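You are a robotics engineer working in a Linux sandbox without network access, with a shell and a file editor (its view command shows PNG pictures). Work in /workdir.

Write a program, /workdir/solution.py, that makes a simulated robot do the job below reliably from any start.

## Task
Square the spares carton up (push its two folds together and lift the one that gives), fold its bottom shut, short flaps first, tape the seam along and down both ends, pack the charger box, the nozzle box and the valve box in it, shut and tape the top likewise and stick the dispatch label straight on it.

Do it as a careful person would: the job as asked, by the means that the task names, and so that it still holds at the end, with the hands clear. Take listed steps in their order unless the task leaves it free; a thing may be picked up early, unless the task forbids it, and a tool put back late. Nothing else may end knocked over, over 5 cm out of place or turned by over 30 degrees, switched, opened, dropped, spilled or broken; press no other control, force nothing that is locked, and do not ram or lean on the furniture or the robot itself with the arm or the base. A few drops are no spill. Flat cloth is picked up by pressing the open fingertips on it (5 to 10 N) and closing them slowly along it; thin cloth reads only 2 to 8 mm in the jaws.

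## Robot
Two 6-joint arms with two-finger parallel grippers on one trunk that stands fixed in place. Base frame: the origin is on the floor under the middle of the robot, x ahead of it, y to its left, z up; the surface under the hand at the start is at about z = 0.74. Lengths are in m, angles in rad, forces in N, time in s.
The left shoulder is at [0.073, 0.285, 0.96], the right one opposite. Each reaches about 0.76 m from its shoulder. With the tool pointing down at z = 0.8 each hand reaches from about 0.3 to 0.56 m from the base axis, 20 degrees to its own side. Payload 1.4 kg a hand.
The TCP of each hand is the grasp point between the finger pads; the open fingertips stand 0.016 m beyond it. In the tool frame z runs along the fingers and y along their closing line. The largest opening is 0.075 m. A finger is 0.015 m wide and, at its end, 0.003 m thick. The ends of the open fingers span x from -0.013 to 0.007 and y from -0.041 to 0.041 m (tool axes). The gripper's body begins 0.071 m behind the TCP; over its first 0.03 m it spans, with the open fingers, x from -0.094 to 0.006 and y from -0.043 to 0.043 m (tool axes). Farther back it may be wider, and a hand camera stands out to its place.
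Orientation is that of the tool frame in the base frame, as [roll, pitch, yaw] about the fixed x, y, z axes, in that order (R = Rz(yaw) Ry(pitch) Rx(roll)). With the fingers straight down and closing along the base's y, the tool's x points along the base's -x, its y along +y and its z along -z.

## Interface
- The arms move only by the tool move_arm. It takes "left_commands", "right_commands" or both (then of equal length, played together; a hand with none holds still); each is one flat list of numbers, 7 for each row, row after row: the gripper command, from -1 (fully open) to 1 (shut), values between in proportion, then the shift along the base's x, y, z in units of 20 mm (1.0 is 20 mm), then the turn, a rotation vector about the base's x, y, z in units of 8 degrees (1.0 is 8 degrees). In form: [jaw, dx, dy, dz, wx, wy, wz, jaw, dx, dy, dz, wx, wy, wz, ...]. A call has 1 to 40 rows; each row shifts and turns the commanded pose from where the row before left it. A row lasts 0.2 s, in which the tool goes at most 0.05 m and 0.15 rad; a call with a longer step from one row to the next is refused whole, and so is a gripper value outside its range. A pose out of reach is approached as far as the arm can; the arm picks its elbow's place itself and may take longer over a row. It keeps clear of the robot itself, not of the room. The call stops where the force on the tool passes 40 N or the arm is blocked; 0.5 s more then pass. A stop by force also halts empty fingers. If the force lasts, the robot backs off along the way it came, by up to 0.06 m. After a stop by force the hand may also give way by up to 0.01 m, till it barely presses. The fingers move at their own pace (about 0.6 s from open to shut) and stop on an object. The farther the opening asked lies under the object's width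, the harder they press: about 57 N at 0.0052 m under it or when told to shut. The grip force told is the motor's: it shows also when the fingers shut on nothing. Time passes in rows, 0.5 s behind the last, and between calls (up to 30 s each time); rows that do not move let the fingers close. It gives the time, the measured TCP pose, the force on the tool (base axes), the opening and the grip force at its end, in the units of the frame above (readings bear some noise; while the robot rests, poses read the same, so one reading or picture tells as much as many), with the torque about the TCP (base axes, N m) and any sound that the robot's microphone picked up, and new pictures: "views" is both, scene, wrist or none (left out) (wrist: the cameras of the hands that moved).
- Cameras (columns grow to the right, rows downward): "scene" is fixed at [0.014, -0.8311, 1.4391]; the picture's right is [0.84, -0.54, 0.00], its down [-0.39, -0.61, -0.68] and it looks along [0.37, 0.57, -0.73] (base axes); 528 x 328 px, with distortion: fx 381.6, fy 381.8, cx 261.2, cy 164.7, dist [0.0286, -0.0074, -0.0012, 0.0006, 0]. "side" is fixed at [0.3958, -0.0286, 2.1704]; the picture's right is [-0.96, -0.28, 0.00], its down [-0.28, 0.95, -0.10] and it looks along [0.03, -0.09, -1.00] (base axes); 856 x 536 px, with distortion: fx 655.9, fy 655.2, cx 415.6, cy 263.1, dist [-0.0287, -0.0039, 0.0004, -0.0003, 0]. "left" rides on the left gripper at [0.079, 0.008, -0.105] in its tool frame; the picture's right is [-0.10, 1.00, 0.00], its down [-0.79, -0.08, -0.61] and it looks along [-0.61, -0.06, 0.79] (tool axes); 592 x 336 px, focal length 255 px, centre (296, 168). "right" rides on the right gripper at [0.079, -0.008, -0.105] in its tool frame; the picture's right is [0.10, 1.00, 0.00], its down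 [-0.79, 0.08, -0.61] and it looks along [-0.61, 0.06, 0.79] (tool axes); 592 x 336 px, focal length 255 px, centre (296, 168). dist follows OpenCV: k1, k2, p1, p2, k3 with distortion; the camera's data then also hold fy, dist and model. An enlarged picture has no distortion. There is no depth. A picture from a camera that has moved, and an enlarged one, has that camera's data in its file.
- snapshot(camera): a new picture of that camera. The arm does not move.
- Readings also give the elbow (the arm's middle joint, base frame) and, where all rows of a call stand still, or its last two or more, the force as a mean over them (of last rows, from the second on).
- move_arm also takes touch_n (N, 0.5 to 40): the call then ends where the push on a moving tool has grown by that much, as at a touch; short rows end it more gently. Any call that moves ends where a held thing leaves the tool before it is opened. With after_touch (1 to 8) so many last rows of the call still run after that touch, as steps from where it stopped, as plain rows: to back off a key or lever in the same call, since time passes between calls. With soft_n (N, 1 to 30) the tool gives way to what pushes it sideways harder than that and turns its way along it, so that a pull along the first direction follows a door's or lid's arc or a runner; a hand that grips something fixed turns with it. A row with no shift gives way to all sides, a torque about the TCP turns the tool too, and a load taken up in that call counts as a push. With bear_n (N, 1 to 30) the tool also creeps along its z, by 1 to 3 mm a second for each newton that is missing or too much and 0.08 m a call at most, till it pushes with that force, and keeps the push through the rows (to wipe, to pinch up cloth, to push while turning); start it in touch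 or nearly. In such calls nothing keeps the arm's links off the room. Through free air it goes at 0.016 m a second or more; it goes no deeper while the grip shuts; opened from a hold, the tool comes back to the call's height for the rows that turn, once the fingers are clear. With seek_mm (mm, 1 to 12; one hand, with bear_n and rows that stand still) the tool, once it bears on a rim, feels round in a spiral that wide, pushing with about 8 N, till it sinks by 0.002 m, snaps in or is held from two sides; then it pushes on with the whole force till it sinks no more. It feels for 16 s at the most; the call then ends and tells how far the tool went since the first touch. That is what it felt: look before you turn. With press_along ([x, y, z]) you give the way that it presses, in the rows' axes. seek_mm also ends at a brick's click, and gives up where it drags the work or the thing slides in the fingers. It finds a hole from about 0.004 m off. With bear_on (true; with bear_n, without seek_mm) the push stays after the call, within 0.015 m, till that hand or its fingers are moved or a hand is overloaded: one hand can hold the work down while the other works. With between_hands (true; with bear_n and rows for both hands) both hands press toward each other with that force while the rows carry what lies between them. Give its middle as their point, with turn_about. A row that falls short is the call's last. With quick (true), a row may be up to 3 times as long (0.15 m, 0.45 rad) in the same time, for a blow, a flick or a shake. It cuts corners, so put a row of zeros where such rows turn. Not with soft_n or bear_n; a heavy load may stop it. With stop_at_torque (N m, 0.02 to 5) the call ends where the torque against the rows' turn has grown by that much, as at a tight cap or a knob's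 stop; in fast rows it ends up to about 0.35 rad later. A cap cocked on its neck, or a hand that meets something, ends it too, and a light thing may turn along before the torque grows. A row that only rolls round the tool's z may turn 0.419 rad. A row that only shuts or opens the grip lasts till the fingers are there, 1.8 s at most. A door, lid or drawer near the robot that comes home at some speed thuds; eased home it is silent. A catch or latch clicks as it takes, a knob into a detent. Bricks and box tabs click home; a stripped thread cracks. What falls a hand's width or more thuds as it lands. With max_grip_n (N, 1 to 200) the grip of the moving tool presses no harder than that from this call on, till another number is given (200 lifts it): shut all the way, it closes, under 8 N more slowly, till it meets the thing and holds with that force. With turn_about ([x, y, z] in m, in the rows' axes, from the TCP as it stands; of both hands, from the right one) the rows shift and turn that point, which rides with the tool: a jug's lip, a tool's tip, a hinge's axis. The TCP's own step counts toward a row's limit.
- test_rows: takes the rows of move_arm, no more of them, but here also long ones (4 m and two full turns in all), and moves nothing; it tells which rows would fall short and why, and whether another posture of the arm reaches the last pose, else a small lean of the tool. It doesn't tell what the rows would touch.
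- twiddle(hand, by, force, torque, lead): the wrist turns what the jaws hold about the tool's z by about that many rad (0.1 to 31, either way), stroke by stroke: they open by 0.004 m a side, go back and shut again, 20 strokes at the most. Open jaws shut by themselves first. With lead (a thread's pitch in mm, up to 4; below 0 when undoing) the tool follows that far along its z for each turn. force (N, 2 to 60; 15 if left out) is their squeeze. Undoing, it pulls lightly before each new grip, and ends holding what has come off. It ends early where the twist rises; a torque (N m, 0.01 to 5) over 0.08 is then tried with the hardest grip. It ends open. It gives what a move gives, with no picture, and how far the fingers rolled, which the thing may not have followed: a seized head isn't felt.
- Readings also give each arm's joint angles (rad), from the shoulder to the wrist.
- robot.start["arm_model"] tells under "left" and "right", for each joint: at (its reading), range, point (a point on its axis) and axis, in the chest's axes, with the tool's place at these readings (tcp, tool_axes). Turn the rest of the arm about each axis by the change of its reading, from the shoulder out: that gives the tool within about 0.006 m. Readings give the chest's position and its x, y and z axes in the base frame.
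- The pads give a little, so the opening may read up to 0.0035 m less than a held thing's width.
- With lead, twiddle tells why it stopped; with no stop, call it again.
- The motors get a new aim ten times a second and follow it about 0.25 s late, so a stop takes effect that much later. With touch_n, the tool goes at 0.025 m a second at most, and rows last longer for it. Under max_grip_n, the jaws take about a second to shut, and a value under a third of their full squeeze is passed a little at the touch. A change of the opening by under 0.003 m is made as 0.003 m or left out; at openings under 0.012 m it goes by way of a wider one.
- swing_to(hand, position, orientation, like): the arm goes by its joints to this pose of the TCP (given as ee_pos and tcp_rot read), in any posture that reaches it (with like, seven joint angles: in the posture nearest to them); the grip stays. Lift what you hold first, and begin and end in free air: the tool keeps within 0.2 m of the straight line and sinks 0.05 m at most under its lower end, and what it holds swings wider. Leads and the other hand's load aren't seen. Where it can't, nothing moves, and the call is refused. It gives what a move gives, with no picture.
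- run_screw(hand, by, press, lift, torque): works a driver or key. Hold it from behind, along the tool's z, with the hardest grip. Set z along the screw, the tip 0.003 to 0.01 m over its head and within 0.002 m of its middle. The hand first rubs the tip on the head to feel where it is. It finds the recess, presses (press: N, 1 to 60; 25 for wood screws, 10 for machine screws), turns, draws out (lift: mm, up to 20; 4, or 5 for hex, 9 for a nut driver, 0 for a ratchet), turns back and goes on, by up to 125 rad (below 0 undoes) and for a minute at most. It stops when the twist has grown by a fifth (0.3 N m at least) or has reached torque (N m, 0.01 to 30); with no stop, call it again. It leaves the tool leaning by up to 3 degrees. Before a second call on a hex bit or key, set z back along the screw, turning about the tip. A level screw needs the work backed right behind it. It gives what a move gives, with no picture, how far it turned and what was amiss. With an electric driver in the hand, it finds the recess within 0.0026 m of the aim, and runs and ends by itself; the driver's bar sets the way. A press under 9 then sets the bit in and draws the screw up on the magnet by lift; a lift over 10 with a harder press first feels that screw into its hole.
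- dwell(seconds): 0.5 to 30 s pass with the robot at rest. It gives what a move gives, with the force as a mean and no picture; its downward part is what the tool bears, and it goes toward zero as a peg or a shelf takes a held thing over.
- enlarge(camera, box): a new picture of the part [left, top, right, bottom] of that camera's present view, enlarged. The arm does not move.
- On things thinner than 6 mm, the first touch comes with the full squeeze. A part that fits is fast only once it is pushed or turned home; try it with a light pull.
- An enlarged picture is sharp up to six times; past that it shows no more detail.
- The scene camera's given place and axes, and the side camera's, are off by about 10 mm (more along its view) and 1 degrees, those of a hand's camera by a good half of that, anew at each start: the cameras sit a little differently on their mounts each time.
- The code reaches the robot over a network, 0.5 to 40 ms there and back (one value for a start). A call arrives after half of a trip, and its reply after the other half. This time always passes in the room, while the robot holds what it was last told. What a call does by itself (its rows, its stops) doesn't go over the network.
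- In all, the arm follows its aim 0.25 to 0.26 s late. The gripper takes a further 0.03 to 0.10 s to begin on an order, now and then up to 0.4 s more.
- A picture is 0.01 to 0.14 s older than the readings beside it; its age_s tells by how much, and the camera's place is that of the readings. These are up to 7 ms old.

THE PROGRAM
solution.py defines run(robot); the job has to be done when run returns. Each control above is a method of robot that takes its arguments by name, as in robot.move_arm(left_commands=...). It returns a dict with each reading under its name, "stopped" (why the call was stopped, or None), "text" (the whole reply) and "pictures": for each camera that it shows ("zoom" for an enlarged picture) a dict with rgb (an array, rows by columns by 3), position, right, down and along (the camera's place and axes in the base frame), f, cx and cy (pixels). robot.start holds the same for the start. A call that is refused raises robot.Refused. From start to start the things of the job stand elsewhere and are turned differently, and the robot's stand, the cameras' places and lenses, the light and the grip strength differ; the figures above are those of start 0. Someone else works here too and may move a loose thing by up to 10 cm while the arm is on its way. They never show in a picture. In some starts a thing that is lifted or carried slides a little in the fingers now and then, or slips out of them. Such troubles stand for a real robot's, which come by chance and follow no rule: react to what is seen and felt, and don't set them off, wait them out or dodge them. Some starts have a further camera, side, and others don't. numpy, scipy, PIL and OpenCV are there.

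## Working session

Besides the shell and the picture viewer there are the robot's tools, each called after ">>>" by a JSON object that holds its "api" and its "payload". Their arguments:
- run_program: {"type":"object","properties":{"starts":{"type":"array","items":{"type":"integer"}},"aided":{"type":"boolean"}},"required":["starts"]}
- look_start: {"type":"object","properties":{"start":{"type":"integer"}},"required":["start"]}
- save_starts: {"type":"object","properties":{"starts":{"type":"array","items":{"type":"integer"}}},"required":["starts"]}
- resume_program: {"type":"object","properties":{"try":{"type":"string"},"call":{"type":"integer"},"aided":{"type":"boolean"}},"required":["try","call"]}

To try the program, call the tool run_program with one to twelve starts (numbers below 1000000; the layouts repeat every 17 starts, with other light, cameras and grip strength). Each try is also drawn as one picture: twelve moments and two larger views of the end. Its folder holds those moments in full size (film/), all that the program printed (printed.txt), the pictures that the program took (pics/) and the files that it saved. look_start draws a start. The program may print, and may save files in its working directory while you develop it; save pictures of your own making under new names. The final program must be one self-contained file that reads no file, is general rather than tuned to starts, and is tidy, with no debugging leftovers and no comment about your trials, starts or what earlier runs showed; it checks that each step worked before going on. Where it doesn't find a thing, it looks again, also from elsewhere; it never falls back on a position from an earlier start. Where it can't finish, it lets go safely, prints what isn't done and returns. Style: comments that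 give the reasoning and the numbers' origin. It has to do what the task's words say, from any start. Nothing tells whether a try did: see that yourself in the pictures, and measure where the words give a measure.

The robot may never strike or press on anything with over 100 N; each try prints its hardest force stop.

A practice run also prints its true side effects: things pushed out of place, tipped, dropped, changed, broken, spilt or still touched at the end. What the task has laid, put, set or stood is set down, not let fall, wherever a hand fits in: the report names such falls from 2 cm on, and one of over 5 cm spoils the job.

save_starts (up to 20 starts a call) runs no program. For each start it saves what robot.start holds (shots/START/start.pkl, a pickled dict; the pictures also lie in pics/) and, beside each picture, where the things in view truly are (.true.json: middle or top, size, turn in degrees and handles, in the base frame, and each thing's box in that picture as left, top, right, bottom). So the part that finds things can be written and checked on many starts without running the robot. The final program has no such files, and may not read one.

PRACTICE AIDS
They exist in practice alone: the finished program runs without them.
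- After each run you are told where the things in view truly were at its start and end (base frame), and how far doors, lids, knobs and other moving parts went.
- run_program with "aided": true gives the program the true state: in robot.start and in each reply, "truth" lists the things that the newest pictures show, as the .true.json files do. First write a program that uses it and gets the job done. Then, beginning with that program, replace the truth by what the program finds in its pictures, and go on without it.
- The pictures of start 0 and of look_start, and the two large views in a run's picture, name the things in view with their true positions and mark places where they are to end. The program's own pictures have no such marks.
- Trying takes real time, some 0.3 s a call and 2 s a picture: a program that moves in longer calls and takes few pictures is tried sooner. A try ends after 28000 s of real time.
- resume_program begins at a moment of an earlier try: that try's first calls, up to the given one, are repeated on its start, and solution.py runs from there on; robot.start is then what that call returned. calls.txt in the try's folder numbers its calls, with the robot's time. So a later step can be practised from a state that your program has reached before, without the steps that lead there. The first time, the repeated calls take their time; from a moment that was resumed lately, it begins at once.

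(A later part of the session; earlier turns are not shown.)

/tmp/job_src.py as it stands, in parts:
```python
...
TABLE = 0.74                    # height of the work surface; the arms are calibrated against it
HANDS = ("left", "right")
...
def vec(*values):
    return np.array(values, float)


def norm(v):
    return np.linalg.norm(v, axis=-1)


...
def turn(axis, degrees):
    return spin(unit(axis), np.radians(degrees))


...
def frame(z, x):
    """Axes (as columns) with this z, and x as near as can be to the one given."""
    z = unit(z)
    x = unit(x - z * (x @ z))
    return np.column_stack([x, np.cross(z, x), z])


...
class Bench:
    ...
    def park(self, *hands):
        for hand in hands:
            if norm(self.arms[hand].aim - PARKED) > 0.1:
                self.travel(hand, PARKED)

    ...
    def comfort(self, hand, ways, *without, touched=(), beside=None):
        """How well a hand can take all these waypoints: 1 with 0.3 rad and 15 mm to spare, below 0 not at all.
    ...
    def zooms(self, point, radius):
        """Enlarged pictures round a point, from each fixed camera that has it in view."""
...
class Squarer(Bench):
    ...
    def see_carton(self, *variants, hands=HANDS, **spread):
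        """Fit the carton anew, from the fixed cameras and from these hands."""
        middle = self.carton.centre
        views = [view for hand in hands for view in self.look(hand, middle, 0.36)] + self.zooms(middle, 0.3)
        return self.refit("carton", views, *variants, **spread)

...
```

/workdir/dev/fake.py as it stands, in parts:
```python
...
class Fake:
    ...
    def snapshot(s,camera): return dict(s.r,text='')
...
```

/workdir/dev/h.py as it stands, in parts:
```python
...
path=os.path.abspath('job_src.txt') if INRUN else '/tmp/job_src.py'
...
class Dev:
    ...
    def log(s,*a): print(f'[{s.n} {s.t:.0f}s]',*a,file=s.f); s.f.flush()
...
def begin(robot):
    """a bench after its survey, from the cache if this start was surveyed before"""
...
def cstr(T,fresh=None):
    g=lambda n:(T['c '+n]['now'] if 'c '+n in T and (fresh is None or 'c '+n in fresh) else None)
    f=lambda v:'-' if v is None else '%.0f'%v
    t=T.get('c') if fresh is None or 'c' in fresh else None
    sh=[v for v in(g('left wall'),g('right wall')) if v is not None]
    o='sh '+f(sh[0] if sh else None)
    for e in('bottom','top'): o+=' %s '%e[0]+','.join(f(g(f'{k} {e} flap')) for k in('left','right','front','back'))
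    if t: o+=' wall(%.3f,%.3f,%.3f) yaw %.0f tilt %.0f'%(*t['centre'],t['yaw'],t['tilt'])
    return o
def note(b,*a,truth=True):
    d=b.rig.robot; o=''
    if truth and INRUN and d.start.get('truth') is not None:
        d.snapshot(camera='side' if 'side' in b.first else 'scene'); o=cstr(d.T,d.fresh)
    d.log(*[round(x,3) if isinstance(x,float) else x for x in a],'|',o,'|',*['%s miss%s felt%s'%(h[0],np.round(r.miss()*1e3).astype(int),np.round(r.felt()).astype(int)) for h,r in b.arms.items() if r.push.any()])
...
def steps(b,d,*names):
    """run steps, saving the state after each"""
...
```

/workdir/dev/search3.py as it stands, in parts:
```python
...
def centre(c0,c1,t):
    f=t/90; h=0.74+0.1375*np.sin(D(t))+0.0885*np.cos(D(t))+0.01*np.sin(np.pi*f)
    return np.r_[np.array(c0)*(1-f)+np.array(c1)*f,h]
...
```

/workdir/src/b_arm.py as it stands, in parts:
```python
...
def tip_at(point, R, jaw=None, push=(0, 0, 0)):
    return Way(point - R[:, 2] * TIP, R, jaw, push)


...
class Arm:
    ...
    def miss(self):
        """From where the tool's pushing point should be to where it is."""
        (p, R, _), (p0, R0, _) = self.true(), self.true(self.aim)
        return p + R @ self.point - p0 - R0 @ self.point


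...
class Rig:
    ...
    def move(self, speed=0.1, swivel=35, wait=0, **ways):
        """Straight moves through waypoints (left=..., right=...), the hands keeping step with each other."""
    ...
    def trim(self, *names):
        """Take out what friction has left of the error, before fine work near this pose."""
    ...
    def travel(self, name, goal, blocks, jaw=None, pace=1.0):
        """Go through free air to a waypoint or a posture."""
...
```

>>> {"api": "run_program", "payload": {"starts": [10,9,0,12], "aided": true}}

```text
start 10: the program ran to its end; ended at 153 s after 101 calls; force stops 1, the hardest at 43 N; side effects: spares carton is still touched; spares carton right is still touched; spares carton left is still touched; picture: runs/041_start10/film.png
truly, at the start (base frame, m): spares carton middle [0.445, -0.135, 0.742], turned -90.0 degrees; charger box middle [0.581, 0.213, 0.76], turned -68.0 degrees; spares carton inside top [0.4, -0.135, 0.828], turned -90.0 degrees; nozzle box middle [0.454, 0.089, 0.756], turned -167.0 degrees; valve box middle [0.403, 0.227, 0.758], turned -20.0 degrees; dispatch label middle [0.58, 0.07, 0.815], turned -90.0 degrees; spares carton front bottom flap middle [0.351, -0.135, 0.742], turned to 0.0 degrees (shut 90.0, open 0.0); spares carton left bottom flap middle [0.355, -0.1, 0.749], turned to 0.0 degrees (shut 90.0, open 0.0); spares carton back bottom flap middle [0.351, -0.305, 0.752], turned to 0.0 degrees (shut 90.0, open 0.0); spares carton left wall middle [0.445, -0.1, 0.749], turned to 2.0 degrees (shut 90.0, open 0.0); spares carton back wall middle [0.445, -0.305, 0.752], turned to 178.0 degrees (shut 90.0, open 0.0); spares carton front top flap middle [0.539,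 -0.135, 0.742], turned to 0.0 degrees (shut 90.0, open 0.0); spares carton left top flap middle [0.535, -0.1, 0.749], turned to 0.0 degrees (shut 90.0, open 0.0); spares carton back top flap middle [0.539, -0.305, 0.752], turned to 0.0 degrees (shut 90.0, open 0.0); label feeder middle [0.606, 0.07, 0.777], turned -90.0 degrees; red tape gun middle [0.479, -0.576, 0.769], turned 10.0 degrees
truly, at the end (base frame, m): spares carton middle [0.45, -0.144, 0.778], turned -91.0 degrees; charger box middle [0.581, 0.213, 0.76], turned -68.0 degrees; spares carton inside top [0.406, -0.117, 0.861], turned -91.0 degrees; nozzle box middle [0.454, 0.089, 0.756], turned -167.0 degrees; valve box middle [0.403, 0.227, 0.758], turned -20.0 degrees; dispatch label middle [0.58, 0.07, 0.815], turned -90.0 degrees; spares carton left wall middle [0.451, -0.107, 0.778], turned to 4.9 degrees (shut 90.0, open 0.0); spares carton right wall middle [0.447, -0.337, 0.847], turned to 4.9 degrees (shut 90.0, open 0.0); spares carton left bottom flap middle [0.361, -0.105, 0.778], turned to 0.0 degrees (shut 90.0, open 0.0); spares carton right bottom flap middle [0.357, -0.335, 0.847], turned to -0.0 degrees (shut 90.0, open 0.0); spares carton back wall middle [0.447, -0.3, 0.847], turned to 175.1 degrees (shut 90.0, open 0.0); spares carton left top flap middle [0.54, -0.108, 0.778], turned to 0.0 degrees (shut 90.0, open 0.0); spares carton front bottom flap middle [0.356, -0.142, 0.778], turned to -0.0 degrees (shut 90.0, open 0.0); spares carton back bottom flap middle [0.353, -0.298, 0.847], turned to -0.0 degrees (shut 90.0, open 0.0); spares carton front top flap middle [0.544, -0.146, 0.778], turned to -0.0 degrees (shut 90.0, open 0.0); spares carton back top flap middle [0.541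, -0.301, 0.847], turned to -0.0 degrees (shut 90.0, open 0.0)
truly, parts that move: spares carton front bottom flap turns from 90 (shut) to 0 (open) degrees: 0 at the start, 0 to 0 on the way, -0 at the end; spares carton left bottom flap turns from 90 (shut) to 0 (open) degrees: 0 at the start, 0 to 0 on the way, 0 at the end; spares carton back bottom flap turns from 90 (shut) to 0 (open) degrees: 0 at the start, 0 to 0 on the way, -0 at the end; spares carton left wall turns from 90 (shut) to 0 (open) degrees: 2 at the start, 2 to 7.6 on the way, 4.9 at the end; spares carton back wall turns from 90 (shut) to 0 (open) degrees: 178 at the start, 172.4 to 178 on the way, 175.1 at the end; spares carton front top flap turns from 90 (shut) to 0 (open) degrees: 0 at the start, 0 to 0 on the way, -0 at the end; spares carton left top flap turns from 90 (shut) to 0 (open) degrees: 0 at the start, 0 to 0 on the way, 0 at the end; spares carton back top flap turns from 90 (shut) to 0 (open) degrees: 0 at the start, 0 to 0 on the way, -0 at the end

start 9: the program ran to its end; ended at 158 s after 96 calls; force stops 0; side effects: spares carton is still touched; spares carton back is still touched; picture: runs/041_start9/film.png
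truly, at the start (base frame, m): spares carton middle [0.495, -0.235, 0.742], turned -90.0 degrees; charger box middle [0.421, 0.123, 0.76], turned 141.0 degrees; spares carton inside top [0.45, -0.235, 0.828], turned -90.0 degrees; nozzle box middle [0.486, 0.005, 0.756], turned 114.0 degrees; valve box middle [0.581, 0.149, 0.758], turned -85.0 degrees; dispatch label middle [0.63, -0.03, 0.815], turned -90.0 degrees; spares carton left bottom flap middle [0.405, -0.2, 0.749], turned to 0.0 degrees (shut 90.0, open 0.0); spares carton front bottom flap middle [0.401, -0.235, 0.742], turned to 0.0 degrees (shut 90.0, open 0.0); spares carton left wall middle [0.495, -0.2, 0.749], turned to 2.0 degrees (shut 90.0, open 0.0); spares carton back bottom flap middle [0.401, -0.405, 0.752], turned to 0.0 degrees (shut 90.0, open 0.0); spares carton right bottom flap middle [0.405, -0.44, 0.745], turned to -0.0 degrees (shut 90.0, open 0.0); spares carton back wall middle [0.495, -0.405, 0.752], turned to 178.0 degrees (shut 90.0, open 0.0); spares carton left top flap middle [0.585, -0.2, 0.749], turned to 0.0 degrees (shut 90.0, open 0.0); spares carton front top flap middle [0.589, -0.235, 0.742], turned to 0.0 degrees (shut 90.0, open 0.0); spares carton right wall middle [0.495, -0.44, 0.745], turned to 2.0 degrees (shut 90.0, open 0.0); spares carton back top flap middle [0.589, -0.405, 0.752], turned to 0.0 degrees (shut 90.0, open 0.0)
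truly, at the end (base frame, m): charger box middle [0.421, 0.123, 0.76], turned 141.0 degrees; spares carton inside top [0.447, -0.232, 0.829], turned -92.0 degrees; nozzle box middle [0.486, 0.005, 0.756], turned 114.0 degrees; valve box middle [0.581, 0.149, 0.758], turned -85.0 degrees; dispatch label middle [0.63, -0.03, 0.815], turned -90.0 degrees; spares carton right wall middle [0.486, -0.438, 0.748], turned to 4.4 degrees (shut 90.0, open 0.0); spares carton left wall middle [0.493, -0.198, 0.752], turned to 4.4 degrees (shut 90.0, open 0.0); spares carton left bottom flap middle [0.403, -0.195, 0.752], turned to 0.0 degrees (shut 90.0, open 0.0); spares carton back wall middle [0.487, -0.403, 0.759], turned to 175.6 degrees (shut 90.0, open 0.0); spares carton right bottom flap middle [0.396, -0.435, 0.748], turned to -0.0 degrees (shut 90.0, open 0.0); spares carton right top flap middle [0.576, -0.441, 0.748], turned to -0.0 degrees (shut 90.0, open 0.0); spares carton left top flap middle [0.583, -0.201, 0.752], turned to 0.0 degrees (shut 90.0, open 0.0); spares carton front bottom flap middle [0.398, -0.231, 0.742], turned to 0.0 degrees (shut 90.0, open 0.0); spares carton back bottom flap middle [0.393, -0.4, 0.759], turned to 0.0 degrees (shut 90.0, open 0.0); spares carton back top flap middle [0.581, -0.405, 0.759], turned to 0.0 degrees (shut 90.0, open 0.0); red tape gun middle [0.529, -0.676, 0.769], turned 10.0 degrees
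truly, parts that move: spares carton left bottom flap turns from 90 (shut) to 0 (open) degrees: 0 at the start, 0 to 0 on the way, 0 at the end; spares carton front bottom flap turns from 90 (shut) to 0 (open) degrees: 0 at the start, 0 to 0 on the way, 0 at the end; spares carton left wall turns from 90 (shut) to 0 (open) degrees: 2 at the start, 2 to 4.4 on the way, 4.4 at the end; spares carton back bottom flap turns from 90 (shut) to 0 (open) degrees: 0 at the start, 0 to 0 on the way, 0 at the end; spares carton right bottom flap turns from 90 (shut) to 0 (open) degrees: -0 at the start, -0 to -0 on the way, -0 at the end; spares carton back wall turns from 90 (shut) to 0 (open) degrees: 178 at the start, 175.6 to 178 on the way, 175.6 at the end; spares carton left top flap turns from 90 (shut) to 0 (open) degrees: 0 at the start, 0 to 0 on the way, 0 at the end; spares carton front top flap turns from 90 (shut) to 0 (open) degrees: 0 at the start, 0 to 0 on the way, 0 at the end

start 0: the program ran to its end; ended at 300 s after 156 calls; force stops 0; side effects: none; picture: runs/041_start0/film.png
truly, at the start (base frame, m): spares carton middle [0.322, -0.272, 0.742], turned -80.0 degrees; charger box middle [0.295, -0.054, 0.76], turned 86.0 degrees; spares carton inside top [0.278, -0.28, 0.828], turned -80.0 degrees; nozzle box middle [0.295, 0.219, 0.756], turned 100.0 degrees; valve box middle [0.3, 0.092, 0.758], turned -172.0 degrees; dispatch label middle [0.508, 0.052, 0.815], turned -117.0 degrees; spares carton left wall middle [0.316, -0.238, 0.749], turned to 2.0 degrees (shut 90.0, open 0.0); spares carton left bottom flap middle [0.227, -0.253, 0.749], turned to 0.0 degrees (shut 90.0, open 0.0); spares carton front bottom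 flap middle [0.23, -0.289, 0.742], turned to 0.0 degrees (shut 90.0, open 0.0); spares carton left top flap middle [0.405, -0.222, 0.749], turned to 0.0 degrees (shut 90.0, open 0.0); spares carton front top flap middle [0.415, -0.256, 0.742], turned to 0.0 degrees (shut 90.0, open 0.0); spares carton back wall middle [0.351, -0.44, 0.752], turned to 178.0 degrees (shut 90.0, open 0.0); spares carton back bottom flap middle [0.259, -0.456, 0.752], turned to 0.0 degrees (shut 90.0, open 0.0); spares carton back top flap middle [0.444, -0.424, 0.752], turned to 0.0 degrees (shut 90.0, open 0.0); spares carton right wall middle [0.357, -0.475, 0.745], turned to 2.0 degrees (shut 90.0, open 0.0); spares carton right bottom flap middle [0.269, -0.49, 0.745], turned to -0.0 degrees (shut 90.0, open 0.0)
truly, at the end (base frame, m): spares carton middle [0.33, -0.248, 0.742], turned -84.0 degrees; charger box middle [0.295, -0.054, 0.76], turned 86.0 degrees; spares carton inside top [0.286, -0.253, 0.828], turned -84.0 degrees; nozzle box middle [0.295, 0.219, 0.756], turned 100.0 degrees; valve box middle [0.3, 0.092, 0.758], turned -172.0 degrees; dispatch label middle [0.508, 0.052, 0.815], turned -117.0 degrees; spares carton left wall middle [0.326, -0.213, 0.749], turned to 2.0 degrees (shut 90.0, open 0.0); spares carton front bottom flap middle [0.237, -0.258, 0.742], turned to 0.0 degrees (shut 90.0, open 0.0); spares carton left bottom flap middle [0.237, -0.222, 0.748], turned to 0.3 degrees (shut 90.0, open 0.0); spares carton back wall middle [0.348, -0.417, 0.752], turned to 178.0 degrees (shut 90.0, open 0.0); spares carton back bottom flap middle [0.254, -0.427, 0.752], turned to 0.1 degrees (shut 90.0, open 0.0); spares carton front top flap middle [0.423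, -0.238, 0.742], turned to 0.0 degrees (shut 90.0, open 0.0); spares carton left top flap middle [0.416, -0.204, 0.749], turned to 0.0 degrees (shut 90.0, open 0.0); spares carton right wall middle [0.351, -0.452, 0.745], turned to 2.0 degrees (shut 90.0, open 0.0); spares carton back top flap middle [0.441, -0.407, 0.752], turned to 0.0 degrees (shut 90.0, open 0.0); spares carton right bottom flap middle [0.262, -0.461, 0.745], turned to -0.0 degrees (shut 90.0, open 0.0)
truly, parts that move: spares carton left wall turns from 90 (shut) to 0 (open) degrees: 2 at the start, 2 to 2 on the way, 2 at the end; spares carton left bottom flap turns from 90 (shut) to 0 (open) degrees: 0 at the start, 0 to 0.3 on the way, 0.3 at the end; spares carton front bottom flap turns from 90 (shut) to 0 (open) degrees: 0 at the start, 0 to 0 on the way, 0 at the end; spares carton left top flap turns from 90 (shut) to 0 (open) degrees: 0 at the start, 0 to 0 on the way, 0 at the end; spares carton front top flap turns from 90 (shut) to 0 (open) degrees: 0 at the start, 0 to 0.1 on the way, 0 at the end; spares carton back wall turns from 90 (shut) to 0 (open) degrees: 178 at the start, 178 to 178 on the way, 178 at the end; spares carton back bottom flap turns from 90 (shut) to 0 (open) degrees: 0 at the start, 0 to 0.1 on the way, 0.1 at the end; spares carton back top flap turns from 90 (shut) to 0 (open) degrees: 0 at the start, 0 to 0 on the way, 0 at the end

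start 12: the program ran to its end; ended at 177 s after 103 calls; force stops 0; side effects: spares carton is still touched; spares carton back is still touched; spares carton left is still touched; picture: runs/041_start12/film.png
truly, at the start (base frame, m): spares carton middle [0.416, -0.243, 0.742], turned -1.0 degrees; charger box middle [0.33, 0.023, 0.76], turned -151.0 degrees; spares carton inside top [0.416, -0.288, 0.828], turned -1.0 degrees; nozzle box middle [0.572, 0.191, 0.756], turned 147.0 degrees; valve box middle [0.483, -0.001, 0.758], turned 110.0 degrees; dispatch label middle [0.589, -0.006, 0.815], turned -79.0 degrees; spares carton left wall middle [0.381, -0.243, 0.749], turned to 2.0 degrees (shut 90.0, open 0.0); spares carton left top flap middle [0.382, -0.153, 0.749], turned to 0.0 degrees (shut 90.0, open 0.0); spares carton left bottom flap middle [0.38, -0.333, 0.749], turned to 0.0 degrees (shut 90.0, open 0.0); spares carton front top flap middle [0.417, -0.149, 0.742], turned to 0.0 degrees (shut 90.0, open 0.0); spares carton front bottom flap middle [0.415, -0.337, 0.742], turned to 0.0 degrees (shut 90.0, open 0.0); spares carton back wall middle [0.586, -0.245, 0.752], turned to 178.0 degrees (shut 90.0, open 0.0); spares carton back top flap middle [0.587, -0.151, 0.752], turned to 0.0 degrees (shut 90.0, open 0.0); spares carton back bottom flap middle [0.585, -0.339, 0.752], turned to 0.0 degrees (shut 90.0, open 0.0); spares carton right top flap middle [0.622, -0.155, 0.745], turned to -0.0 degrees (shut 90.0, open 0.0); spares carton right bottom flap middle [0.62, -0.335, 0.745], turned to -0.0 degrees (shut 90.0, open 0.0)
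truly, at the end (base frame, m): spares carton middle [0.362, -0.191, 0.746], turned -83.0 degrees; charger box middle [0.33, 0.023, 0.76], turned -151.0 degrees; spares carton inside top [0.317, -0.194, 0.832], turned -83.0 degrees; nozzle box middle [0.572, 0.191, 0.756], turned 147.0 degrees; valve box middle [0.485, 0.0, 0.758], turned 111.0 degrees; dispatch label middle [0.589, -0.006, 0.815], turned -79.0 degrees; spares carton left wall middle [0.357, -0.156, 0.756], turned to 5.5 degrees (shut 90.0, open 0.0); spares carton right wall middle [0.387, -0.394, 0.76], turned to 5.5 degrees (shut 90.0, open 0.0); spares carton right bottom flap middle [0.298, -0.405, 0.76], turned to -0.1 degrees (shut 90.0, open 0.0); spares carton left bottom flap middle [0.268, -0.167, 0.756], turned to 0.0 degrees (shut 90.0, open 0.0); spares carton back wall middle [0.383, -0.358, 0.771], turned to 174.5 degrees (shut 90.0, open 0.0); spares carton left top flap middle [0.446, -0.144, 0.756], turned to 0.0 degrees (shut 90.0, open 0.0); spares carton right top flap middle [0.476, -0.383, 0.76], turned to -0.1 degrees (shut 90.0, open 0.0); spares carton back bottom flap middle [0.29, -0.37, 0.771], turned to 0.4 degrees (shut 90.0, open 0.0); spares carton front bottom flap middle [0.269, -0.203, 0.746], turned to 0.1 degrees (shut 90.0, open 0.0); spares carton front top flap middle [0.455, -0.179, 0.746], turned to -0.0 degrees (shut 90.0, open 0.0)
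truly, parts that move: spares carton left wall turns from 90 (shut) to 0 (open) degrees: 2 at the start, 2 to 5.5 on the way, 5.5 at the end; spares carton left top flap turns from 90 (shut) to 0 (open) degrees: 0 at the start, 0 to 0 on the way, 0 at the end; spares carton left bottom flap turns from 90 (shut) to 0 (open) degrees: 0 at the start, 0 to 0 on the way, 0 at the end; spares carton front top flap turns from 90 (shut) to 0 (open) degrees: 0 at the start, 0 to 0 on the way, -0 at the end; spares carton front bottom flap turns from 90 (shut) to 0 (open) degrees: 0 at the start, 0 to 0.1 on the way, 0.1 at the end; spares carton back wall turns from 90 (shut) to 0 (open) degrees: 178 at the start, 174.5 to 178 on the way, 174.5 at the end; spares carton back top flap turns from 90 (shut) to 0 (open) degrees: 0 at the start, 0 to 0.4 on the way, 0.4 at the end; spares carton back bottom flap turns from 90 (shut) to 0 (open) degrees: 0 at the start, 0 to 0.4 on the way, 0.4 at the end
```

```bash
cd /workdir; for s in 10 9 12 0; do echo "== $s"; cut -c1-230 runs/041_start$s/log.txt | head -24; done
```

```text
== 10
[81 131s] gun -3,6,1(0.66 285) fee -9,4,-0(0.55 219) lea 2,5,1(0.37 262) cha -10,5,0(0.68 124) noz -9,4,-0(0.68 246) val -13,5,-0(0.49 67) edge 0.250
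[82 131s] plan [0.1, 15, 25, 10] 0.909 | sh 2 b 0,-,0,0 t -,-,-,- wall(0.445,-0.135,0.742) yaw -90 tilt 0 |
[86 140s] (0, 0, 0.018) | sh 2 b 0,-,0,0 t 0,-,0,0 wall(0.445,-0.135,0.742) yaw -90 tilt 0 |
[88 142s] (0, 4, 0) | sh 2 b 0,-,0,0 t 0,-,0,0 wall(0.445,-0.135,0.742) yaw -90 tilt 0 | l miss[-6 -3  1] felt[ 1 -4 -5] r miss[ 4 -1  2] felt[ 0  4 -1]
[90 144s] (10, 8, 0) | sh 2 b 0,-,0,0 t 0,-,0,0 wall(0.442,-0.135,0.745) yaw -91 tilt 1 | l miss[-6 -4  2] felt[ 1 -8 -5] r miss[-9  6 -8] felt[0 7 3]
[92 145s] (10, 11, 0) | sh 2 b 0,-,0,0 t 0,-,0,0 wall(0.442,-0.135,0.745) yaw -92 tilt 2 | l miss[-5 -6  3] felt[  1 -11  -5] r miss[-10   7  -7] felt[ 0 10  3]
[94 146s] (10, 14, 0) | sh 2 b 0,-,0,0 t 0,-,0,0 wall(0.442,-0.135,0.745) yaw -92 tilt 2 | l miss[-5 -7  3] felt[  1 -13  -5] r miss[-10   9  -8] felt[ 0 13  3]
[96 147s] (10, 17, 0) | sh 2 b 0,-,0,0 t 0,-,0,0 wall(0.442,-0.135,0.745) yaw -92 tilt 2 | l miss[-5 -8  4] felt[  1 -16  -5] r miss[-10  10  -7] felt[ 0 16  3]
[98 148s] (10, 20, 0) | sh 6 b -0,-,0,-0 t -0,-,0,-0 wall(0.442,-0.135,0.742) yaw -92 tilt 0 | l miss[-4 -9  4] felt[  1 -19  -5] r miss[-11  12  -6] felt[ 0 19  2]
[100 150s] (30, 4, 0) | sh 8 b -0,-,0,-0 t -0,-,0,-0 wall(0.443,-0.134,0.756) yaw -91 tilt 7 | l miss[-5  5  2] felt[ 3 -7 -8] r miss[-4  0 -6] felt[0 4 3]
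[101 152s]    [] stopped in row 8 (left hand): the force on the tool passed its limit at 43 N (the readings are from after the stop); the commanded pose is now the mea
[101 152s] TROUBLE a move was stopped: stopped in row 8 (left hand): the force on the tool passed its limit at 43 N (the readings are from after the stop); the commanded pose is now the measured one ['square:1233', 'go:1222', 'mov
[101 152s] cpu 18
== 9
[80 139s] gun 14,8,2(0.78 349) fee 2,7,0(0.44 205) cha -2,4,-0(0.64 399) noz 3,6,0(0.69 218) val 1,7,0(0.55 90) edge 0.314
[81 139s] plan [0.1, 25, 25, 25] 0.804 | sh - b 0,-0,0,0 t -,-,-,- |
[85 150s] (0, 0, 0.018) | sh 2 b 0,-0,0,0 t 0,-0,-,0 |
[87 151s] (0, 4, 0) | sh 2 b 0,-0,0,0 t 0,-0,-,0 | l miss[-7 -1 -1] felt[ 1 -4 -4] r miss[ 3 -6  5] felt[ 0  4 -1]
[89 153s] (10, 8, 0) | sh 2 b 0,-0,0,0 t 0,-0,-,0 | l miss[-8 -5  0] felt[ 1 -8 -4] r miss[ -8   6 -11] felt[0 8 3]
[91 154s] (10, 11, 0) | sh 2 b 0,-0,0,0 t 0,-0,-,0 | l miss[-8 -6  0] felt[  1 -10  -4] r miss[ -8   8 -10] felt[ 0 10  2]
[93 156s] (10, 14, 0) | sh 2 b 0,-0,0,0 t 0,-0,-,0 | l miss[-8 -7  2] felt[  1 -13  -4] r miss[ -8   9 -10] felt[ 0 13  2]
[95 157s] (10, 17, 0) | sh 4 b 0,-0,0,0 t 0,-0,-,0 | l miss[-8 -8  2] felt[  1 -16  -4] r miss[-8 10 -9] felt[ 0 16  2]
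[96 158s]    [] stopped in row 3 (right hand): the arm was blocked; the commanded pose is now the measured one
[96 158s] TROUBLE a move was stopped: stopped in row 3 (right hand): the arm was blocked; the commanded pose is now the measured one ['square:1231', 'go:1222', 'move:359', 'play:334']
[96 158s] cpu 18
== 12
[68 114s] gun 3,2,1(0.59 166) fee -6,2,0(0.50 325) cha -4,2,1(0.68 393) noz -4,3,2(0.69 111) val -4,1,-0(0.46 241) edge 0.254
[74 128s] refit carton x 0.434 y -0.311 yaw -30 shear 2 (0.87 426) | sh 2 b 0,0,0,0 t 0,-0,0,0 wall(0.364,-0.270,0.742) yaw -30 tilt 0
[80 142s] refit carton x 0.412 y -0.261 yaw -65 shear 2 (0.90 374) | sh 2 b 0,-0,0,0 t 0,-0,0,0 wall(0.380,-0.185,0.742) yaw -65 tilt 0
[86 156s] refit carton x 0.368 y -0.274 yaw -83 shear 2 (0.92 383) | sh 2 b 0,-0,0,0 t 0,-0,0,0 wall(0.361,-0.191,0.742) yaw -83 tilt 0
[87 156s] plan [0.1, 15, 10, 10] 0.665 | sh 2 b 0,-0,0,0 t 0,-0,0,0 wall(0.361,-0.191,0.742) yaw -83 tilt 0 |
[92 169s] (0, 0, 0.018) | sh 2 b 0,-0,0,0 t 0,-0,0,0 wall(0.361,-0.191,0.742) yaw -83 tilt 0 |
[94 170s] (0, 4, 0) | sh 2 b 0,-0,0,0 t 0,-0,0,0 wall(0.361,-0.192,0.742) yaw -83 tilt 0 | l miss[-4 -3 -1] felt[ 1 -3 -3] r miss[-2  2 -1] felt[-1  4  1]
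[96 172s] (10, 8, 0) | sh 2 b 0,-0,0,0 t 0,-0,0,0 wall(0.361,-0.191,0.747) yaw -83 tilt 3 | l miss[-3 -4  0] felt[ 1 -7 -3] r miss[-4  2 -4] felt[-1  8  1]
[98 173s] (10, 11, 0) | sh 2 b 0,-0,0,0 t 0,-0,0,0 wall(0.361,-0.191,0.748) yaw -83 tilt 3 | l miss[-3 -5  0] felt[  2 -10  -3] r miss[-4  4 -2] felt[-1 10  0]
[100 175s] (10, 14, 0) | sh 2 b 0,-0,0,0 t 0,-0,0,0 wall(0.361,-0.191,0.748) yaw -83 tilt 3 | l miss[-2 -6  1] felt[  2 -12  -3] r miss[-4  5 -2] felt[-1 13  0]
[102 176s] (10, 17, 0) | sh 2 b 0,-0,0,0 t 0,-0,0,0 wall(0.361,-0.191,0.748) yaw -83 tilt 3 | l miss[-2 -7  1] felt[  2 -15  -2] r miss[-5  6 -1] felt[-1 16  0]
[103 177s]    [] stopped in row 3 (left hand): the arm was blocked (hand on something outside); the commanded pose is now the measured one
[103 177s] TROUBLE a move was stopped: stopped in row 3 (left hand): the arm was blocked (hand on something outside); the commanded pose is now the measured one ['square:1231', 'go:1222', 'move:359', 'play:334']
[103 177s] cpu 20
== 0
[68 116s] fee 16,3,1(0.55 153) lea 20,0,-0(0.47 191) cha 15,3,-0(0.63 304) noz 12,5,1(0.55 96) val 12,4,-0(0.57 80) edge 0.222
[74 128s] refit carton x 0.356 y -0.335 yaw -83 shear 2 (0.77 337) | sh 2 b 0,-0,0,0 t 0,-0,0,0 wall(0.330,-0.254,0.742) yaw -83 tilt 0
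[80 139s] refit carton x 0.356 y -0.331 yaw -84 shear 2 (0.85 374) | sh 2 b 0,-0,0,0 t 0,-0,0,0 wall(0.332,-0.249,0.742) yaw -84 tilt 0
[86 150s] refit carton x 0.356 y -0.326 yaw -86 shear 2 (0.84 369) | sh 2 b 0,-0,0,0 t 0,-0,0,0 wall(0.334,-0.245,0.742) yaw -86 tilt 0
[92 163s] refit carton x 0.353 y -0.327 yaw -84 shear 2 (0.86 398) | sh 2 b 0,-0,0,0 t 0,-0,-0,0 wall(0.329,-0.246,0.742) yaw -84 tilt 0
[98 174s] refit carton x 0.350 y -0.329 yaw -82 shear 2 (0.85 396) | sh 2 b 0,-0,0,0 t 0,-0,-0,0 wall(0.323,-0.247,0.742) yaw -82 tilt 0
[104 186s] refit carton x 0.350 y -0.323 yaw -84 shear 2 (0.81 357) | sh 2 b 0,-0,0,0 t 0,-0,0,0 wall(0.326,-0.241,0.742) yaw -84 tilt 0
[111 204s] refit carton x 0.354 y -0.331 yaw -84 shear 2 (0.84 441) | sh 2 b 0,-0,0,0 t 0,-0,0,0 wall(0.330,-0.249,0.742) yaw -84 tilt 0
[118 220s] refit carton x 0.354 y -0.331 yaw -84 shear 2 (0.89 362) | sh 2 b 0,-0,0,0 t 0,-0,0,0 wall(0.330,-0.249,0.742) yaw -84 tilt 0
[124 231s] refit carton x 0.355 y -0.327 yaw -86 shear 2 (0.84 367) | sh 2 b 0,-0,0,0 t 0,-0,0,0 wall(0.333,-0.245,0.742) yaw -86 tilt 0
[130 244s] refit carton x 0.352 y -0.329 yaw -84 shear 2 (0.85 394) | sh 2 b 0,-0,0,0 t 0,-0,0,0 wall(0.327,-0.247,0.742) yaw -84 tilt 0
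[137 260s] refit carton x 0.356 y -0.336 yaw -84 shear 2 (0.85 442) | sh 2 b 0,-0,-0,0 t 0,-0,0,0 wall(0.331,-0.254,0.742) yaw -84 tilt 0
[144 276s] refit carton x 0.356 y -0.332 yaw -85 shear 2 (0.83 365) | sh 2 b 0,-0,-0,0 t 0,-0,0,0 wall(0.333,-0.250,0.742) yaw -85 tilt 0
[150 287s] refit carton x 0.356 y -0.328 yaw -86 shear 2 (0.84 370) | sh 2 b 0,-0,-0,0 t 0,-0,0,0 wall(0.335,-0.246,0.742) yaw -86 tilt 0
[156 300s] refit carton x 0.354 y -0.330 yaw -84 shear 2 (0.86 397) | sh 2 b 0,-0,0,0 t 0,-0,0,0 wall(0.330,-0.248,0.742) yaw -84 tilt 0
[156 300s] TROUBLE the carton could not be pushed to its place ['square:1217', 'bring:1177']
[156 300s] cpu 31
```

```bash
cd /workdir; sed -i "s/f=lambda v:'-' if v is None else '%.0f'%v/f=lambda v:'-' if v is None else '%.0f'%v if abs(v)>9 or abs(v)<1 else '%.1f'%v/" dev/h.py; cat > solution.py <<'E'
import sys; sys.path.insert(0,'/workdir/dev')
from h import *
def run(robot):
    b,d=begin(robot); g=b.rig; b.park(*HANDS)
    def exp():
      first=True
      for lean,ahead,rl,ra in((35,10,0,25),(45,10,0,25),(45,25,0,25),(35,25,10,25),(35,10,18,25),(25,10,0,25),(35,10,-8,25)):
        c=b.carton; u,w=c.u,c.w; fold=vec(*c.centre[:2],TABLE)-u*.205; up=frame(-Z,-w)
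        RL=turn(w,-lean)@turn(u,ahead)@up; RR=turn(w,rl)@turn(u,ra)@up
        def L(F,gap=0,z=0): return tip_at(fold-u*(.005+gap)+Z*(z+.002),RL,0,u*F-Z*4*(F>0))
        def R(F,gap=0,z=0): return tip_at(fold+u*(.416+gap)+Z*z,RR,0,-u*F)
        e=b.comfort('left',[L(0,.018),L(0)],'carton'),b.comfort('right',[R(0,.018),R(0)],'carton')
        d.log('VARIANT',lean,ahead,rl,ra,np.round(e,1))
        if min(e)<-.2: continue
        b.travel('left',L(0,.018,.04)); b.travel('right',R(0,.018,.04))
        g.move(speed=.06,left=L(0,.018,.005),right=R(0,.018,.002)); g.trim(*HANDS)
        g.move(speed=.03,left=[L(.1,.01),L(3)],right=[R(0,.01,.002),R(3,0,.002)])
        for F in(5,7,9,11,13,15,17):
            g.move(speed=.03,wait=.4,left=L(F),right=R(F,-.002,.025)); d.snapshot(camera='side')
            t=[d.T[n] for n in('c left wall','c right wall') if n in d.fresh][0]['now']
            if t>2.3 or F==17: b.note(F)
            if t>4: break
        g.move(speed=.05,left=[L(3),L(0,.015,.004)],right=[R(3,0,.002),R(0,.018,.002)]); g.move(left=L(0,.018,.04),right=R(0,.018,.04))
        b.see_carton(hands=())
    steps(b,d,exp)
E
```

```text
(no output)
```

>>> {"api": "run_program", "payload": {"starts": [9], "aided": true}}

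```text
start 9: the program ran to its end; ended at 29 s after 26 calls; force stops 0; side effects: none; picture: runs/042_start9/film.png
truly, at the start (base frame, m): spares carton middle [0.495, -0.235, 0.742], turned -90.0 degrees; charger box middle [0.421, 0.123, 0.76], turned 141.0 degrees; spares carton inside top [0.45, -0.235, 0.828], turned -90.0 degrees; nozzle box middle [0.486, 0.005, 0.756], turned 114.0 degrees; valve box middle [0.581, 0.149, 0.758], turned -85.0 degrees; dispatch label middle [0.63, -0.03, 0.815], turned -90.0 degrees; spares carton left bottom flap middle [0.405, -0.2, 0.749], turned to 0.0 degrees (shut 90.0, open 0.0); spares carton front bottom flap middle [0.401, -0.235, 0.742], turned to 0.0 degrees (shut 90.0, open 0.0); spares carton left wall middle [0.495, -0.2, 0.749], turned to 2.0 degrees (shut 90.0, open 0.0); spares carton back bottom flap middle [0.401, -0.405, 0.752], turned to 0.0 degrees (shut 90.0, open 0.0); spares carton right bottom flap middle [0.405, -0.44, 0.745], turned to -0.0 degrees (shut 90.0, open 0.0); spares carton back wall middle [0.495, -0.405, 0.752], turned to 178.0 degrees (shut 90.0, open 0.0); spares carton left top flap middle [0.585, -0.2, 0.749], turned to 0.0 degrees (shut 90.0, open 0.0); spares carton front top flap middle [0.589, -0.235, 0.742], turned to 0.0 degrees (shut 90.0, open 0.0); spares carton right wall middle [0.495, -0.44, 0.745], turned to 2.0 degrees (shut 90.0, open 0.0); spares carton back top flap middle [0.589, -0.405, 0.752], turned to 0.0 degrees (shut 90.0, open 0.0)
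truly, at the end (base frame, m): spares carton middle [0.498, -0.197, 0.742], turned -96.0 degrees; charger box middle [0.421, 0.123, 0.76], turned 141.0 degrees; spares carton inside top [0.454, -0.193, 0.828], turned -96.0 degrees; nozzle box middle [0.486, 0.005, 0.756], turned 114.0 degrees; valve box middle [0.581, 0.149, 0.758], turned -85.0 degrees; dispatch label middle [0.63, -0.03, 0.815], turned -90.0 degrees; spares carton left wall middle [0.502, -0.162, 0.749], turned to 2.0 degrees (shut 90.0, open 0.0); spares carton left bottom flap middle [0.412, -0.153, 0.749], turned to 0.0 degrees (shut 90.0, open 0.0); spares carton front bottom flap middle [0.405, -0.188, 0.742], turned to 0.1 degrees (shut 90.0, open 0.0); spares carton left top flap middle [0.591, -0.171, 0.748], turned to 0.2 degrees (shut 90.0, open 0.0); red tape gun middle [0.529, -0.676, 0.769], turned 10.0 degrees; spares carton right wall middle [0.478, -0.401, 0.745], turned to 2.0 degrees (shut 90.0, open 0.0); spares carton right top flap middle [0.568, -0.41, 0.745], turned to 0.0 degrees (shut 90.0, open 0.0); spares carton front top flap middle [0.592, -0.206, 0.742], turned to 0.0 degrees (shut 90.0, open 0.0); spares carton back wall middle [0.482, -0.366, 0.752], turned to 178.0 degrees (shut 90.0, open 0.0); label feeder middle [0.656, -0.03, 0.777], turned -90.0 degrees
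truly, parts that move: spares carton left bottom flap turns from 90 (shut) to 0 (open) degrees: 0 at the start, 0 to 0 on the way, 0 at the end; spares carton front bottom flap turns from 90 (shut) to 0 (open) degrees: 0 at the start, 0 to 0.1 on the way, 0.1 at the end; spares carton left wall turns from 90 (shut) to 0 (open) degrees: 2 at the start, 2 to 2 on the way, 2 at the end; spares carton back bottom flap turns from 90 (shut) to 0 (open) degrees: 0 at the start, 0 to 0 on the way, 0 at the end; spares carton right bottom flap turns from 90 (shut) to 0 (open) degrees: -0 at the start, -0 to -0 on the way, -0 at the end; spares carton back wall turns from 90 (shut) to 0 (open) degrees: 178 at the start, 178 to 178 on the way, 178 at the end; spares carton left top flap turns from 90 (shut) to 0 (open) degrees: 0 at the start, -0.1 to 0.3 on the way, 0.2 at the end; spares carton front top flap turns from 90 (shut) to 0 (open) degrees: 0 at the start, 0 to 0 on the way, 0 at the end
```

```bash
cd /workdir; cut -c1-200 runs/042_start9/log.txt
```

```text
[2 5s] VARIANT 35 10 0 25 [-0.  1.]
[22 26s] 17 | sh 2.0 b 0,-0,0,0 t 0,0,0,- wall(0.500,-0.199,0.742) yaw -95 tilt 0 | l miss[-24 -68  21] felt[-1  0  2] r miss[-18  45 -16] felt[ 1 11  2]
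[26 29s] refit carton x 0.496 y -0.275 yaw -95 shear 2 (0.92 197) | sh 2.0 b 0,-0,0,0 t 0,0,0,0 wall(0.498,-0.197,0.742) yaw -96 tilt 0
[26 29s] VARIANT 45 10 0 25 [-0.9  1. ]
[26 29s] VARIANT 45 25 0 25 [-1.1  1. ]
[26 29s] VARIANT 35 25 10 25 [-0.9  1. ]
[26 29s] VARIANT 35 10 18 25 [-0.7  1. ]
[26 29s] VARIANT 25 10 0 25 [-0.5  1. ]
[26 29s] VARIANT 35 10 -8 25 [-0.7  1. ]
[26 29s] DONE 
[26 29s] cpu 1
```

```bash
cd /workdir; cat > solution.py <<'E'
import sys; sys.path.insert(0,'/workdir/dev')
from h import *
def run(robot):
    b,d=begin(robot); g=b.rig; b.park(*HANDS)
    def exp():
      for lean,ahead,rl,ra in((35,10,0,10),(28,10,0,10),(20,10,0,10),(28,10,18,10),(20,10,12,10),(28,25,0,25)):
        c=b.carton; u,w=c.u,c.w; fold=vec(*c.centre[:2],TABLE)-u*.205; up=frame(-Z,-w)
        RL=turn(w,-lean)@turn(u,ahead)@up; RR=turn(w,rl)@turn(u,ra)@up
        def L(F,gap=0,z=0): return tip_at(fold-u*(.005+gap)+Z*z,RL,0,u*F-Z*(3+.3*F)*(F>0))
        def R(F,gap=0,z=0): return tip_at(fold+u*(.416+gap)+Z*z,RR,0,-u*F)
        e=b.comfort('left',[L(0,.018),L(0)],'carton'),b.comfort('right',[R(0,.018),R(0)],'carton')
        d.log('VARIANT',lean,ahead,rl,ra,np.round(e,1))
        if min(e)<-.2: continue
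        b.travel('left',L(0,.018,.04)); b.travel('right',R(0,.018,.04))
        g.move(speed=.06,left=L(0,.018,.005),right=R(0,.018,.002)); g.trim(*HANDS)
        g.move(speed=.03,left=[L(.1,.006),L(1,.002)],right=[R(0,.01,.002),R(0,.005,.002)]); b.note('down')
        g.move(speed=.03,left=[L(3)],right=[R(3,0,.002)]); b.note(3)
        if lean==35:
            for i,v in enumerate(b.zooms(fold,.05)): cv2.imwrite(f'z{i}.png',v.rgb[:,:,::-1])
        for F in(5,7,9,11,13,15,17):
            g.move(speed=.03,wait=.4,left=L(F),right=R(F,-.002,.025)); d.snapshot(camera='side')
            t=[d.T[n] for n in('c left wall','c right wall') if n in d.fresh][0]['now']
            slip=max(norm(a.miss()) for a in b.arms.values())>.03
            if t>2.3 or F==17 or slip: b.note(F)
            if t>4 or slip: break
        g.move(speed=.05,left=[L(3),L(0,.015,.004)],right=[R(3,0,.002),R(0,.018,.002)]); g.move(left=L(0,.018,.04),right=R(0,.018,.04))
        b.see_carton(hands=())
    steps(b,d,exp)
E
```

```text
(no output)
```

>>> {"api": "run_program", "payload": {"starts": [13], "aided": true}}

```text
start 13: the program ran to its end; ended at 228 s after 232 calls; force stops 0; side effects: none; picture: runs/043_start13/film.png
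truly, at the start (base frame, m): spares carton middle [0.416, -0.183, 0.742], turned -78.0 degrees; charger box middle [0.542, 0.272, 0.76], turned 33.0 degrees; spares carton inside top [0.373, -0.193, 0.828], turned -78.0 degrees; nozzle box middle [0.34, 0.076, 0.756], turned -5.0 degrees; valve box middle [0.349, 0.194, 0.758], turned 171.0 degrees; dispatch label middle [0.598, 0.122, 0.815], turned -84.0 degrees; spares carton left bottom flap middle [0.321, -0.168, 0.749], turned to 0.0 degrees (shut 90.0, open 0.0); spares carton front bottom flap middle [0.325, -0.203, 0.742], turned to 0.0 degrees (shut 90.0, open 0.0); spares carton left wall middle [0.409, -0.149, 0.749], turned to 2.0 degrees (shut 90.0, open 0.0); spares carton left top flap middle [0.497, -0.13, 0.749], turned to 0.0 degrees (shut 90.0, open 0.0); spares carton back bottom flap middle [0.36, -0.369, 0.752], turned to 0.0 degrees (shut 90.0, open 0.0); spares carton front top flap middle [0.508, -0.164, 0.742], turned to 0.0 degrees (shut 90.0, open 0.0); spares carton back wall middle [0.452, -0.349, 0.752], turned to 178.0 degrees (shut 90.0, open 0.0); spares carton right bottom flap middle [0.371, -0.403, 0.745], turned to -0.0 degrees (shut 90.0, open 0.0); spares carton right wall middle [0.459, -0.384, 0.745], turned to 2.0 degrees (shut 90.0, open 0.0); spares carton back top flap middle [0.543, -0.33, 0.752], turned to 0.0 degrees (shut 90.0, open 0.0)
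truly, at the end (base frame, m): spares carton middle [0.415, -0.132, 0.742], turned -86.0 degrees; charger box middle [0.542, 0.272, 0.76], turned 33.0 degrees; spares carton inside top [0.371, -0.134, 0.828], turned -86.0 degrees; nozzle box middle [0.34, 0.076, 0.756], turned -5.0 degrees; valve box middle [0.349, 0.194, 0.758], turned 171.0 degrees; dispatch label middle [0.598, 0.122, 0.815], turned -84.0 degrees; spares carton left wall middle [0.413, -0.097, 0.749], turned to 2.0 degrees (shut 90.0, open 0.0); spares carton right wall middle [0.428, -0.336, 0.745], turned to 2.0 degrees (shut 90.0, open 0.0); spares carton left bottom flap middle [0.323, -0.102, 0.749], turned to 0.0 degrees (shut 90.0, open 0.0); spares carton left top flap middle [0.503, -0.091, 0.749], turned to 0.0 degrees (shut 90.0, open 0.0); spares carton right top flap middle [0.517, -0.331, 0.745], turned to -0.0 degrees (shut 90.0, open 0.0); spares carton back wall middle [0.426, -0.301, 0.752], turned to 178.0 degrees (shut 90.0, open 0.0); spares carton right bottom flap middle [0.338, -0.342, 0.745], turned to -0.0 degrees (shut 90.0, open 0.0); spares carton front bottom flap middle [0.321, -0.137, 0.742], turned to 0.0 degrees (shut 90.0, open 0.0); spares carton front top flap middle [0.509, -0.126, 0.742], turned to 0.0 degrees (shut 90.0, open 0.0); spares carton back top flap middle [0.519, -0.295, 0.752], turned to 0.0 degrees (shut 90.0, open 0.0)
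truly, parts that move: spares carton left bottom flap turns from 90 (shut) to 0 (open) degrees: 0 at the start, 0 to 0 on the way, 0 at the end; spares carton front bottom flap turns from 90 (shut) to 0 (open) degrees: 0 at the start, 0 to 0 on the way, 0 at the end; spares carton left wall turns from 90 (shut) to 0 (open) degrees: 2 at the start, 2 to 8 on the way, 2 at the end; spares carton left top flap turns from 90 (shut) to 0 (open) degrees: 0 at the start, 0 to 0 on the way, 0 at the end; spares carton back bottom flap turns from 90 (shut) to 0 (open) degrees: 0 at the start, 0 to 0 on the way, 0 at the end; spares carton front top flap turns from 90 (shut) to 0 (open) degrees: 0 at the start, 0 to 0 on the way, 0 at the end; spares carton back wall turns from 90 (shut) to 0 (open) degrees: 178 at the start, 172 to 178 on the way, 178 at the end; spares carton right bottom flap turns from 90 (shut) to 0 (open) degrees: -0 at the start, -0 to -0 on the way, -0 at the end
```

```bash
cd /workdir; cut -c1-200 runs/043_start13/log.txt | sed 's/ b [-0-9,.]* t [-0-9,.]*//'
```

```text
[68 110s] gun 0,0,-0(0.73 346) fee -5,0,1(0.52 177) cha -5,1,2(0.62 131) noz -6,0,-0(0.59 213) val -9,2,-1(0.47 99) edge 0.254
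[68 110s] VARIANT 35 10 0 10 [0.7 1. ]
[74 121s] down | sh 2.0 | l miss[ 1 12  1] felt[ 2 -7 -8]
[76 122s] 3 | sh 2.0 | l miss[3 8 1] felt[ 2 -7 -7] r miss[ 2 -4 -3] felt[-1  4  1]
[93 131s] 17 | sh 8.0 wall(0.416,-0.177,0.742) yaw -79 tilt 0 | l miss[5 3 3] felt[  4 -18  -9] r miss[-12  15  -9] felt[-2 15  2]
[97 133s] refit carton x 0.427 y -0.262 yaw -80 shear 2 (0.94 261) | sh 2.0 wall(0.417,-0.178,0.742) yaw -79 tilt 0
[97 133s] VARIANT 28 10 0 10 [1 1]
[103 140s] down | sh 2.0 wall(0.417,-0.178,0.742) yaw -79 tilt 0 | l miss[-4 11  1] felt[ 2 -5 -8]
[105 141s] 3 | sh 2.0 wall(0.417,-0.178,0.742) yaw -79 tilt 0 | l miss[-3 11  1] felt[ 2 -7 -9] r miss[ 2 -3 -3] felt[-1  4  1]
[120 149s] 17 | sh 2.0 wall(0.417,-0.169,0.747) yaw -81 tilt 2 | l miss[-1  4  2] felt[  4 -19 -10] r miss[-11  17  -9] felt[-2 14  2]
[124 152s] refit carton x 0.425 y -0.254 yaw -81 shear 2 (0.94 259) | sh 2.0 wall(0.417,-0.169,0.742) yaw -81 tilt 0
[124 152s] VARIANT 20 10 0 10 [1 1]
[130 159s] down | sh 2.0 wall(0.417,-0.169,0.742) yaw -81 tilt 0 | l miss[-5 11  1] felt[ 1 -4 -7]
[132 159s] 3 | sh 2.0 wall(0.417,-0.169,0.742) yaw -81 tilt 0 | l miss[-5 11  1] felt[ 2 -6 -7] r miss[ 2 -1 -3] felt[-1  3  2]
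[147 168s] 17 | sh 2.0 wall(0.418,-0.158,0.747) yaw -83 tilt 2 | l miss[-3  5  2] felt[  4 -19 -11] r miss[-13  20  -9] felt[-2 14  2]
[151 171s] refit carton x 0.423 y -0.243 yaw -83 shear 2 (0.93 260) | sh 2.0 wall(0.419,-0.158,0.742) yaw -83 tilt 0
[151 171s] VARIANT 28 10 18 10 [1 1]
[157 178s] down | sh 2.0 wall(0.419,-0.158,0.742) yaw -83 tilt 0 | l miss[-2 11  1] felt[ 1 -5 -7]
[159 178s] 3 | sh 2.0 wall(0.419,-0.158,0.742) yaw -83 tilt 0 | l miss[-2 11  1] felt[ 2 -7 -8] r miss[ 0  6 -2] felt[-1  2  2]
[174 187s] 17 | sh 2.0 wall(0.416,-0.148,0.747) yaw -84 tilt 2 | l miss[0 5 2] felt[  3 -19 -10] r miss[-11  21  -5] felt[-1 13  3]
[178 190s] refit carton x 0.419 y -0.234 yaw -84 shear 2 (0.87 247) | sh 2.0 wall(0.416,-0.148,0.742) yaw -84 tilt 0
[178 190s] VARIANT 20 10 12 10 [1 1]
[184 196s] down | sh 2.0 wall(0.416,-0.148,0.742) yaw -84 tilt 0 | l miss[-4 13  1] felt[ 1 -5 -8]
[186 197s] 3 | sh 2.0 wall(0.416,-0.147,0.742) yaw -84 tilt 0 | l miss[-5 14  1] felt[ 1 -7 -9] r miss[-1  9 -3] felt[-1  1  1]
[201 206s] 17 | sh 2.0 wall(0.415,-0.136,0.748) yaw -85 tilt 3 | l miss[-3  5  2] felt[  3 -19 -11] r miss[-11  23  -3] felt[-1 13  1]
[205 208s] refit carton x 0.416 y -0.223 yaw -85 shear 2 (0.87 259) | sh 2.0 wall(0.415,-0.136,0.748) yaw -85 tilt 3
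[205 208s] VARIANT 28 25 0 25 [0.4 1. ]
[211 215s] down | sh 2.0 | l miss[-1 11  2] felt[  4  -7 -11]
[213 216s] 3 | sh 2.0 | l miss[-1  8  3] felt[  3  -8 -10] r miss[ 1 -2 -3] felt[-1  3  2]
[228 225s] 17 | sh 2.0 | l miss[0 1 4] felt[  3 -19 -12] r miss[-11  16  -8] felt[-1 15  2]
[232 228s] refit carton x 0.414 y -0.217 yaw -87 shear 2 (0.94 270) | sh 2.0 wall(0.415,-0.132,0.742) yaw -86 tilt 0
[232 228s] DONE 
[232 228s] cpu 14
```

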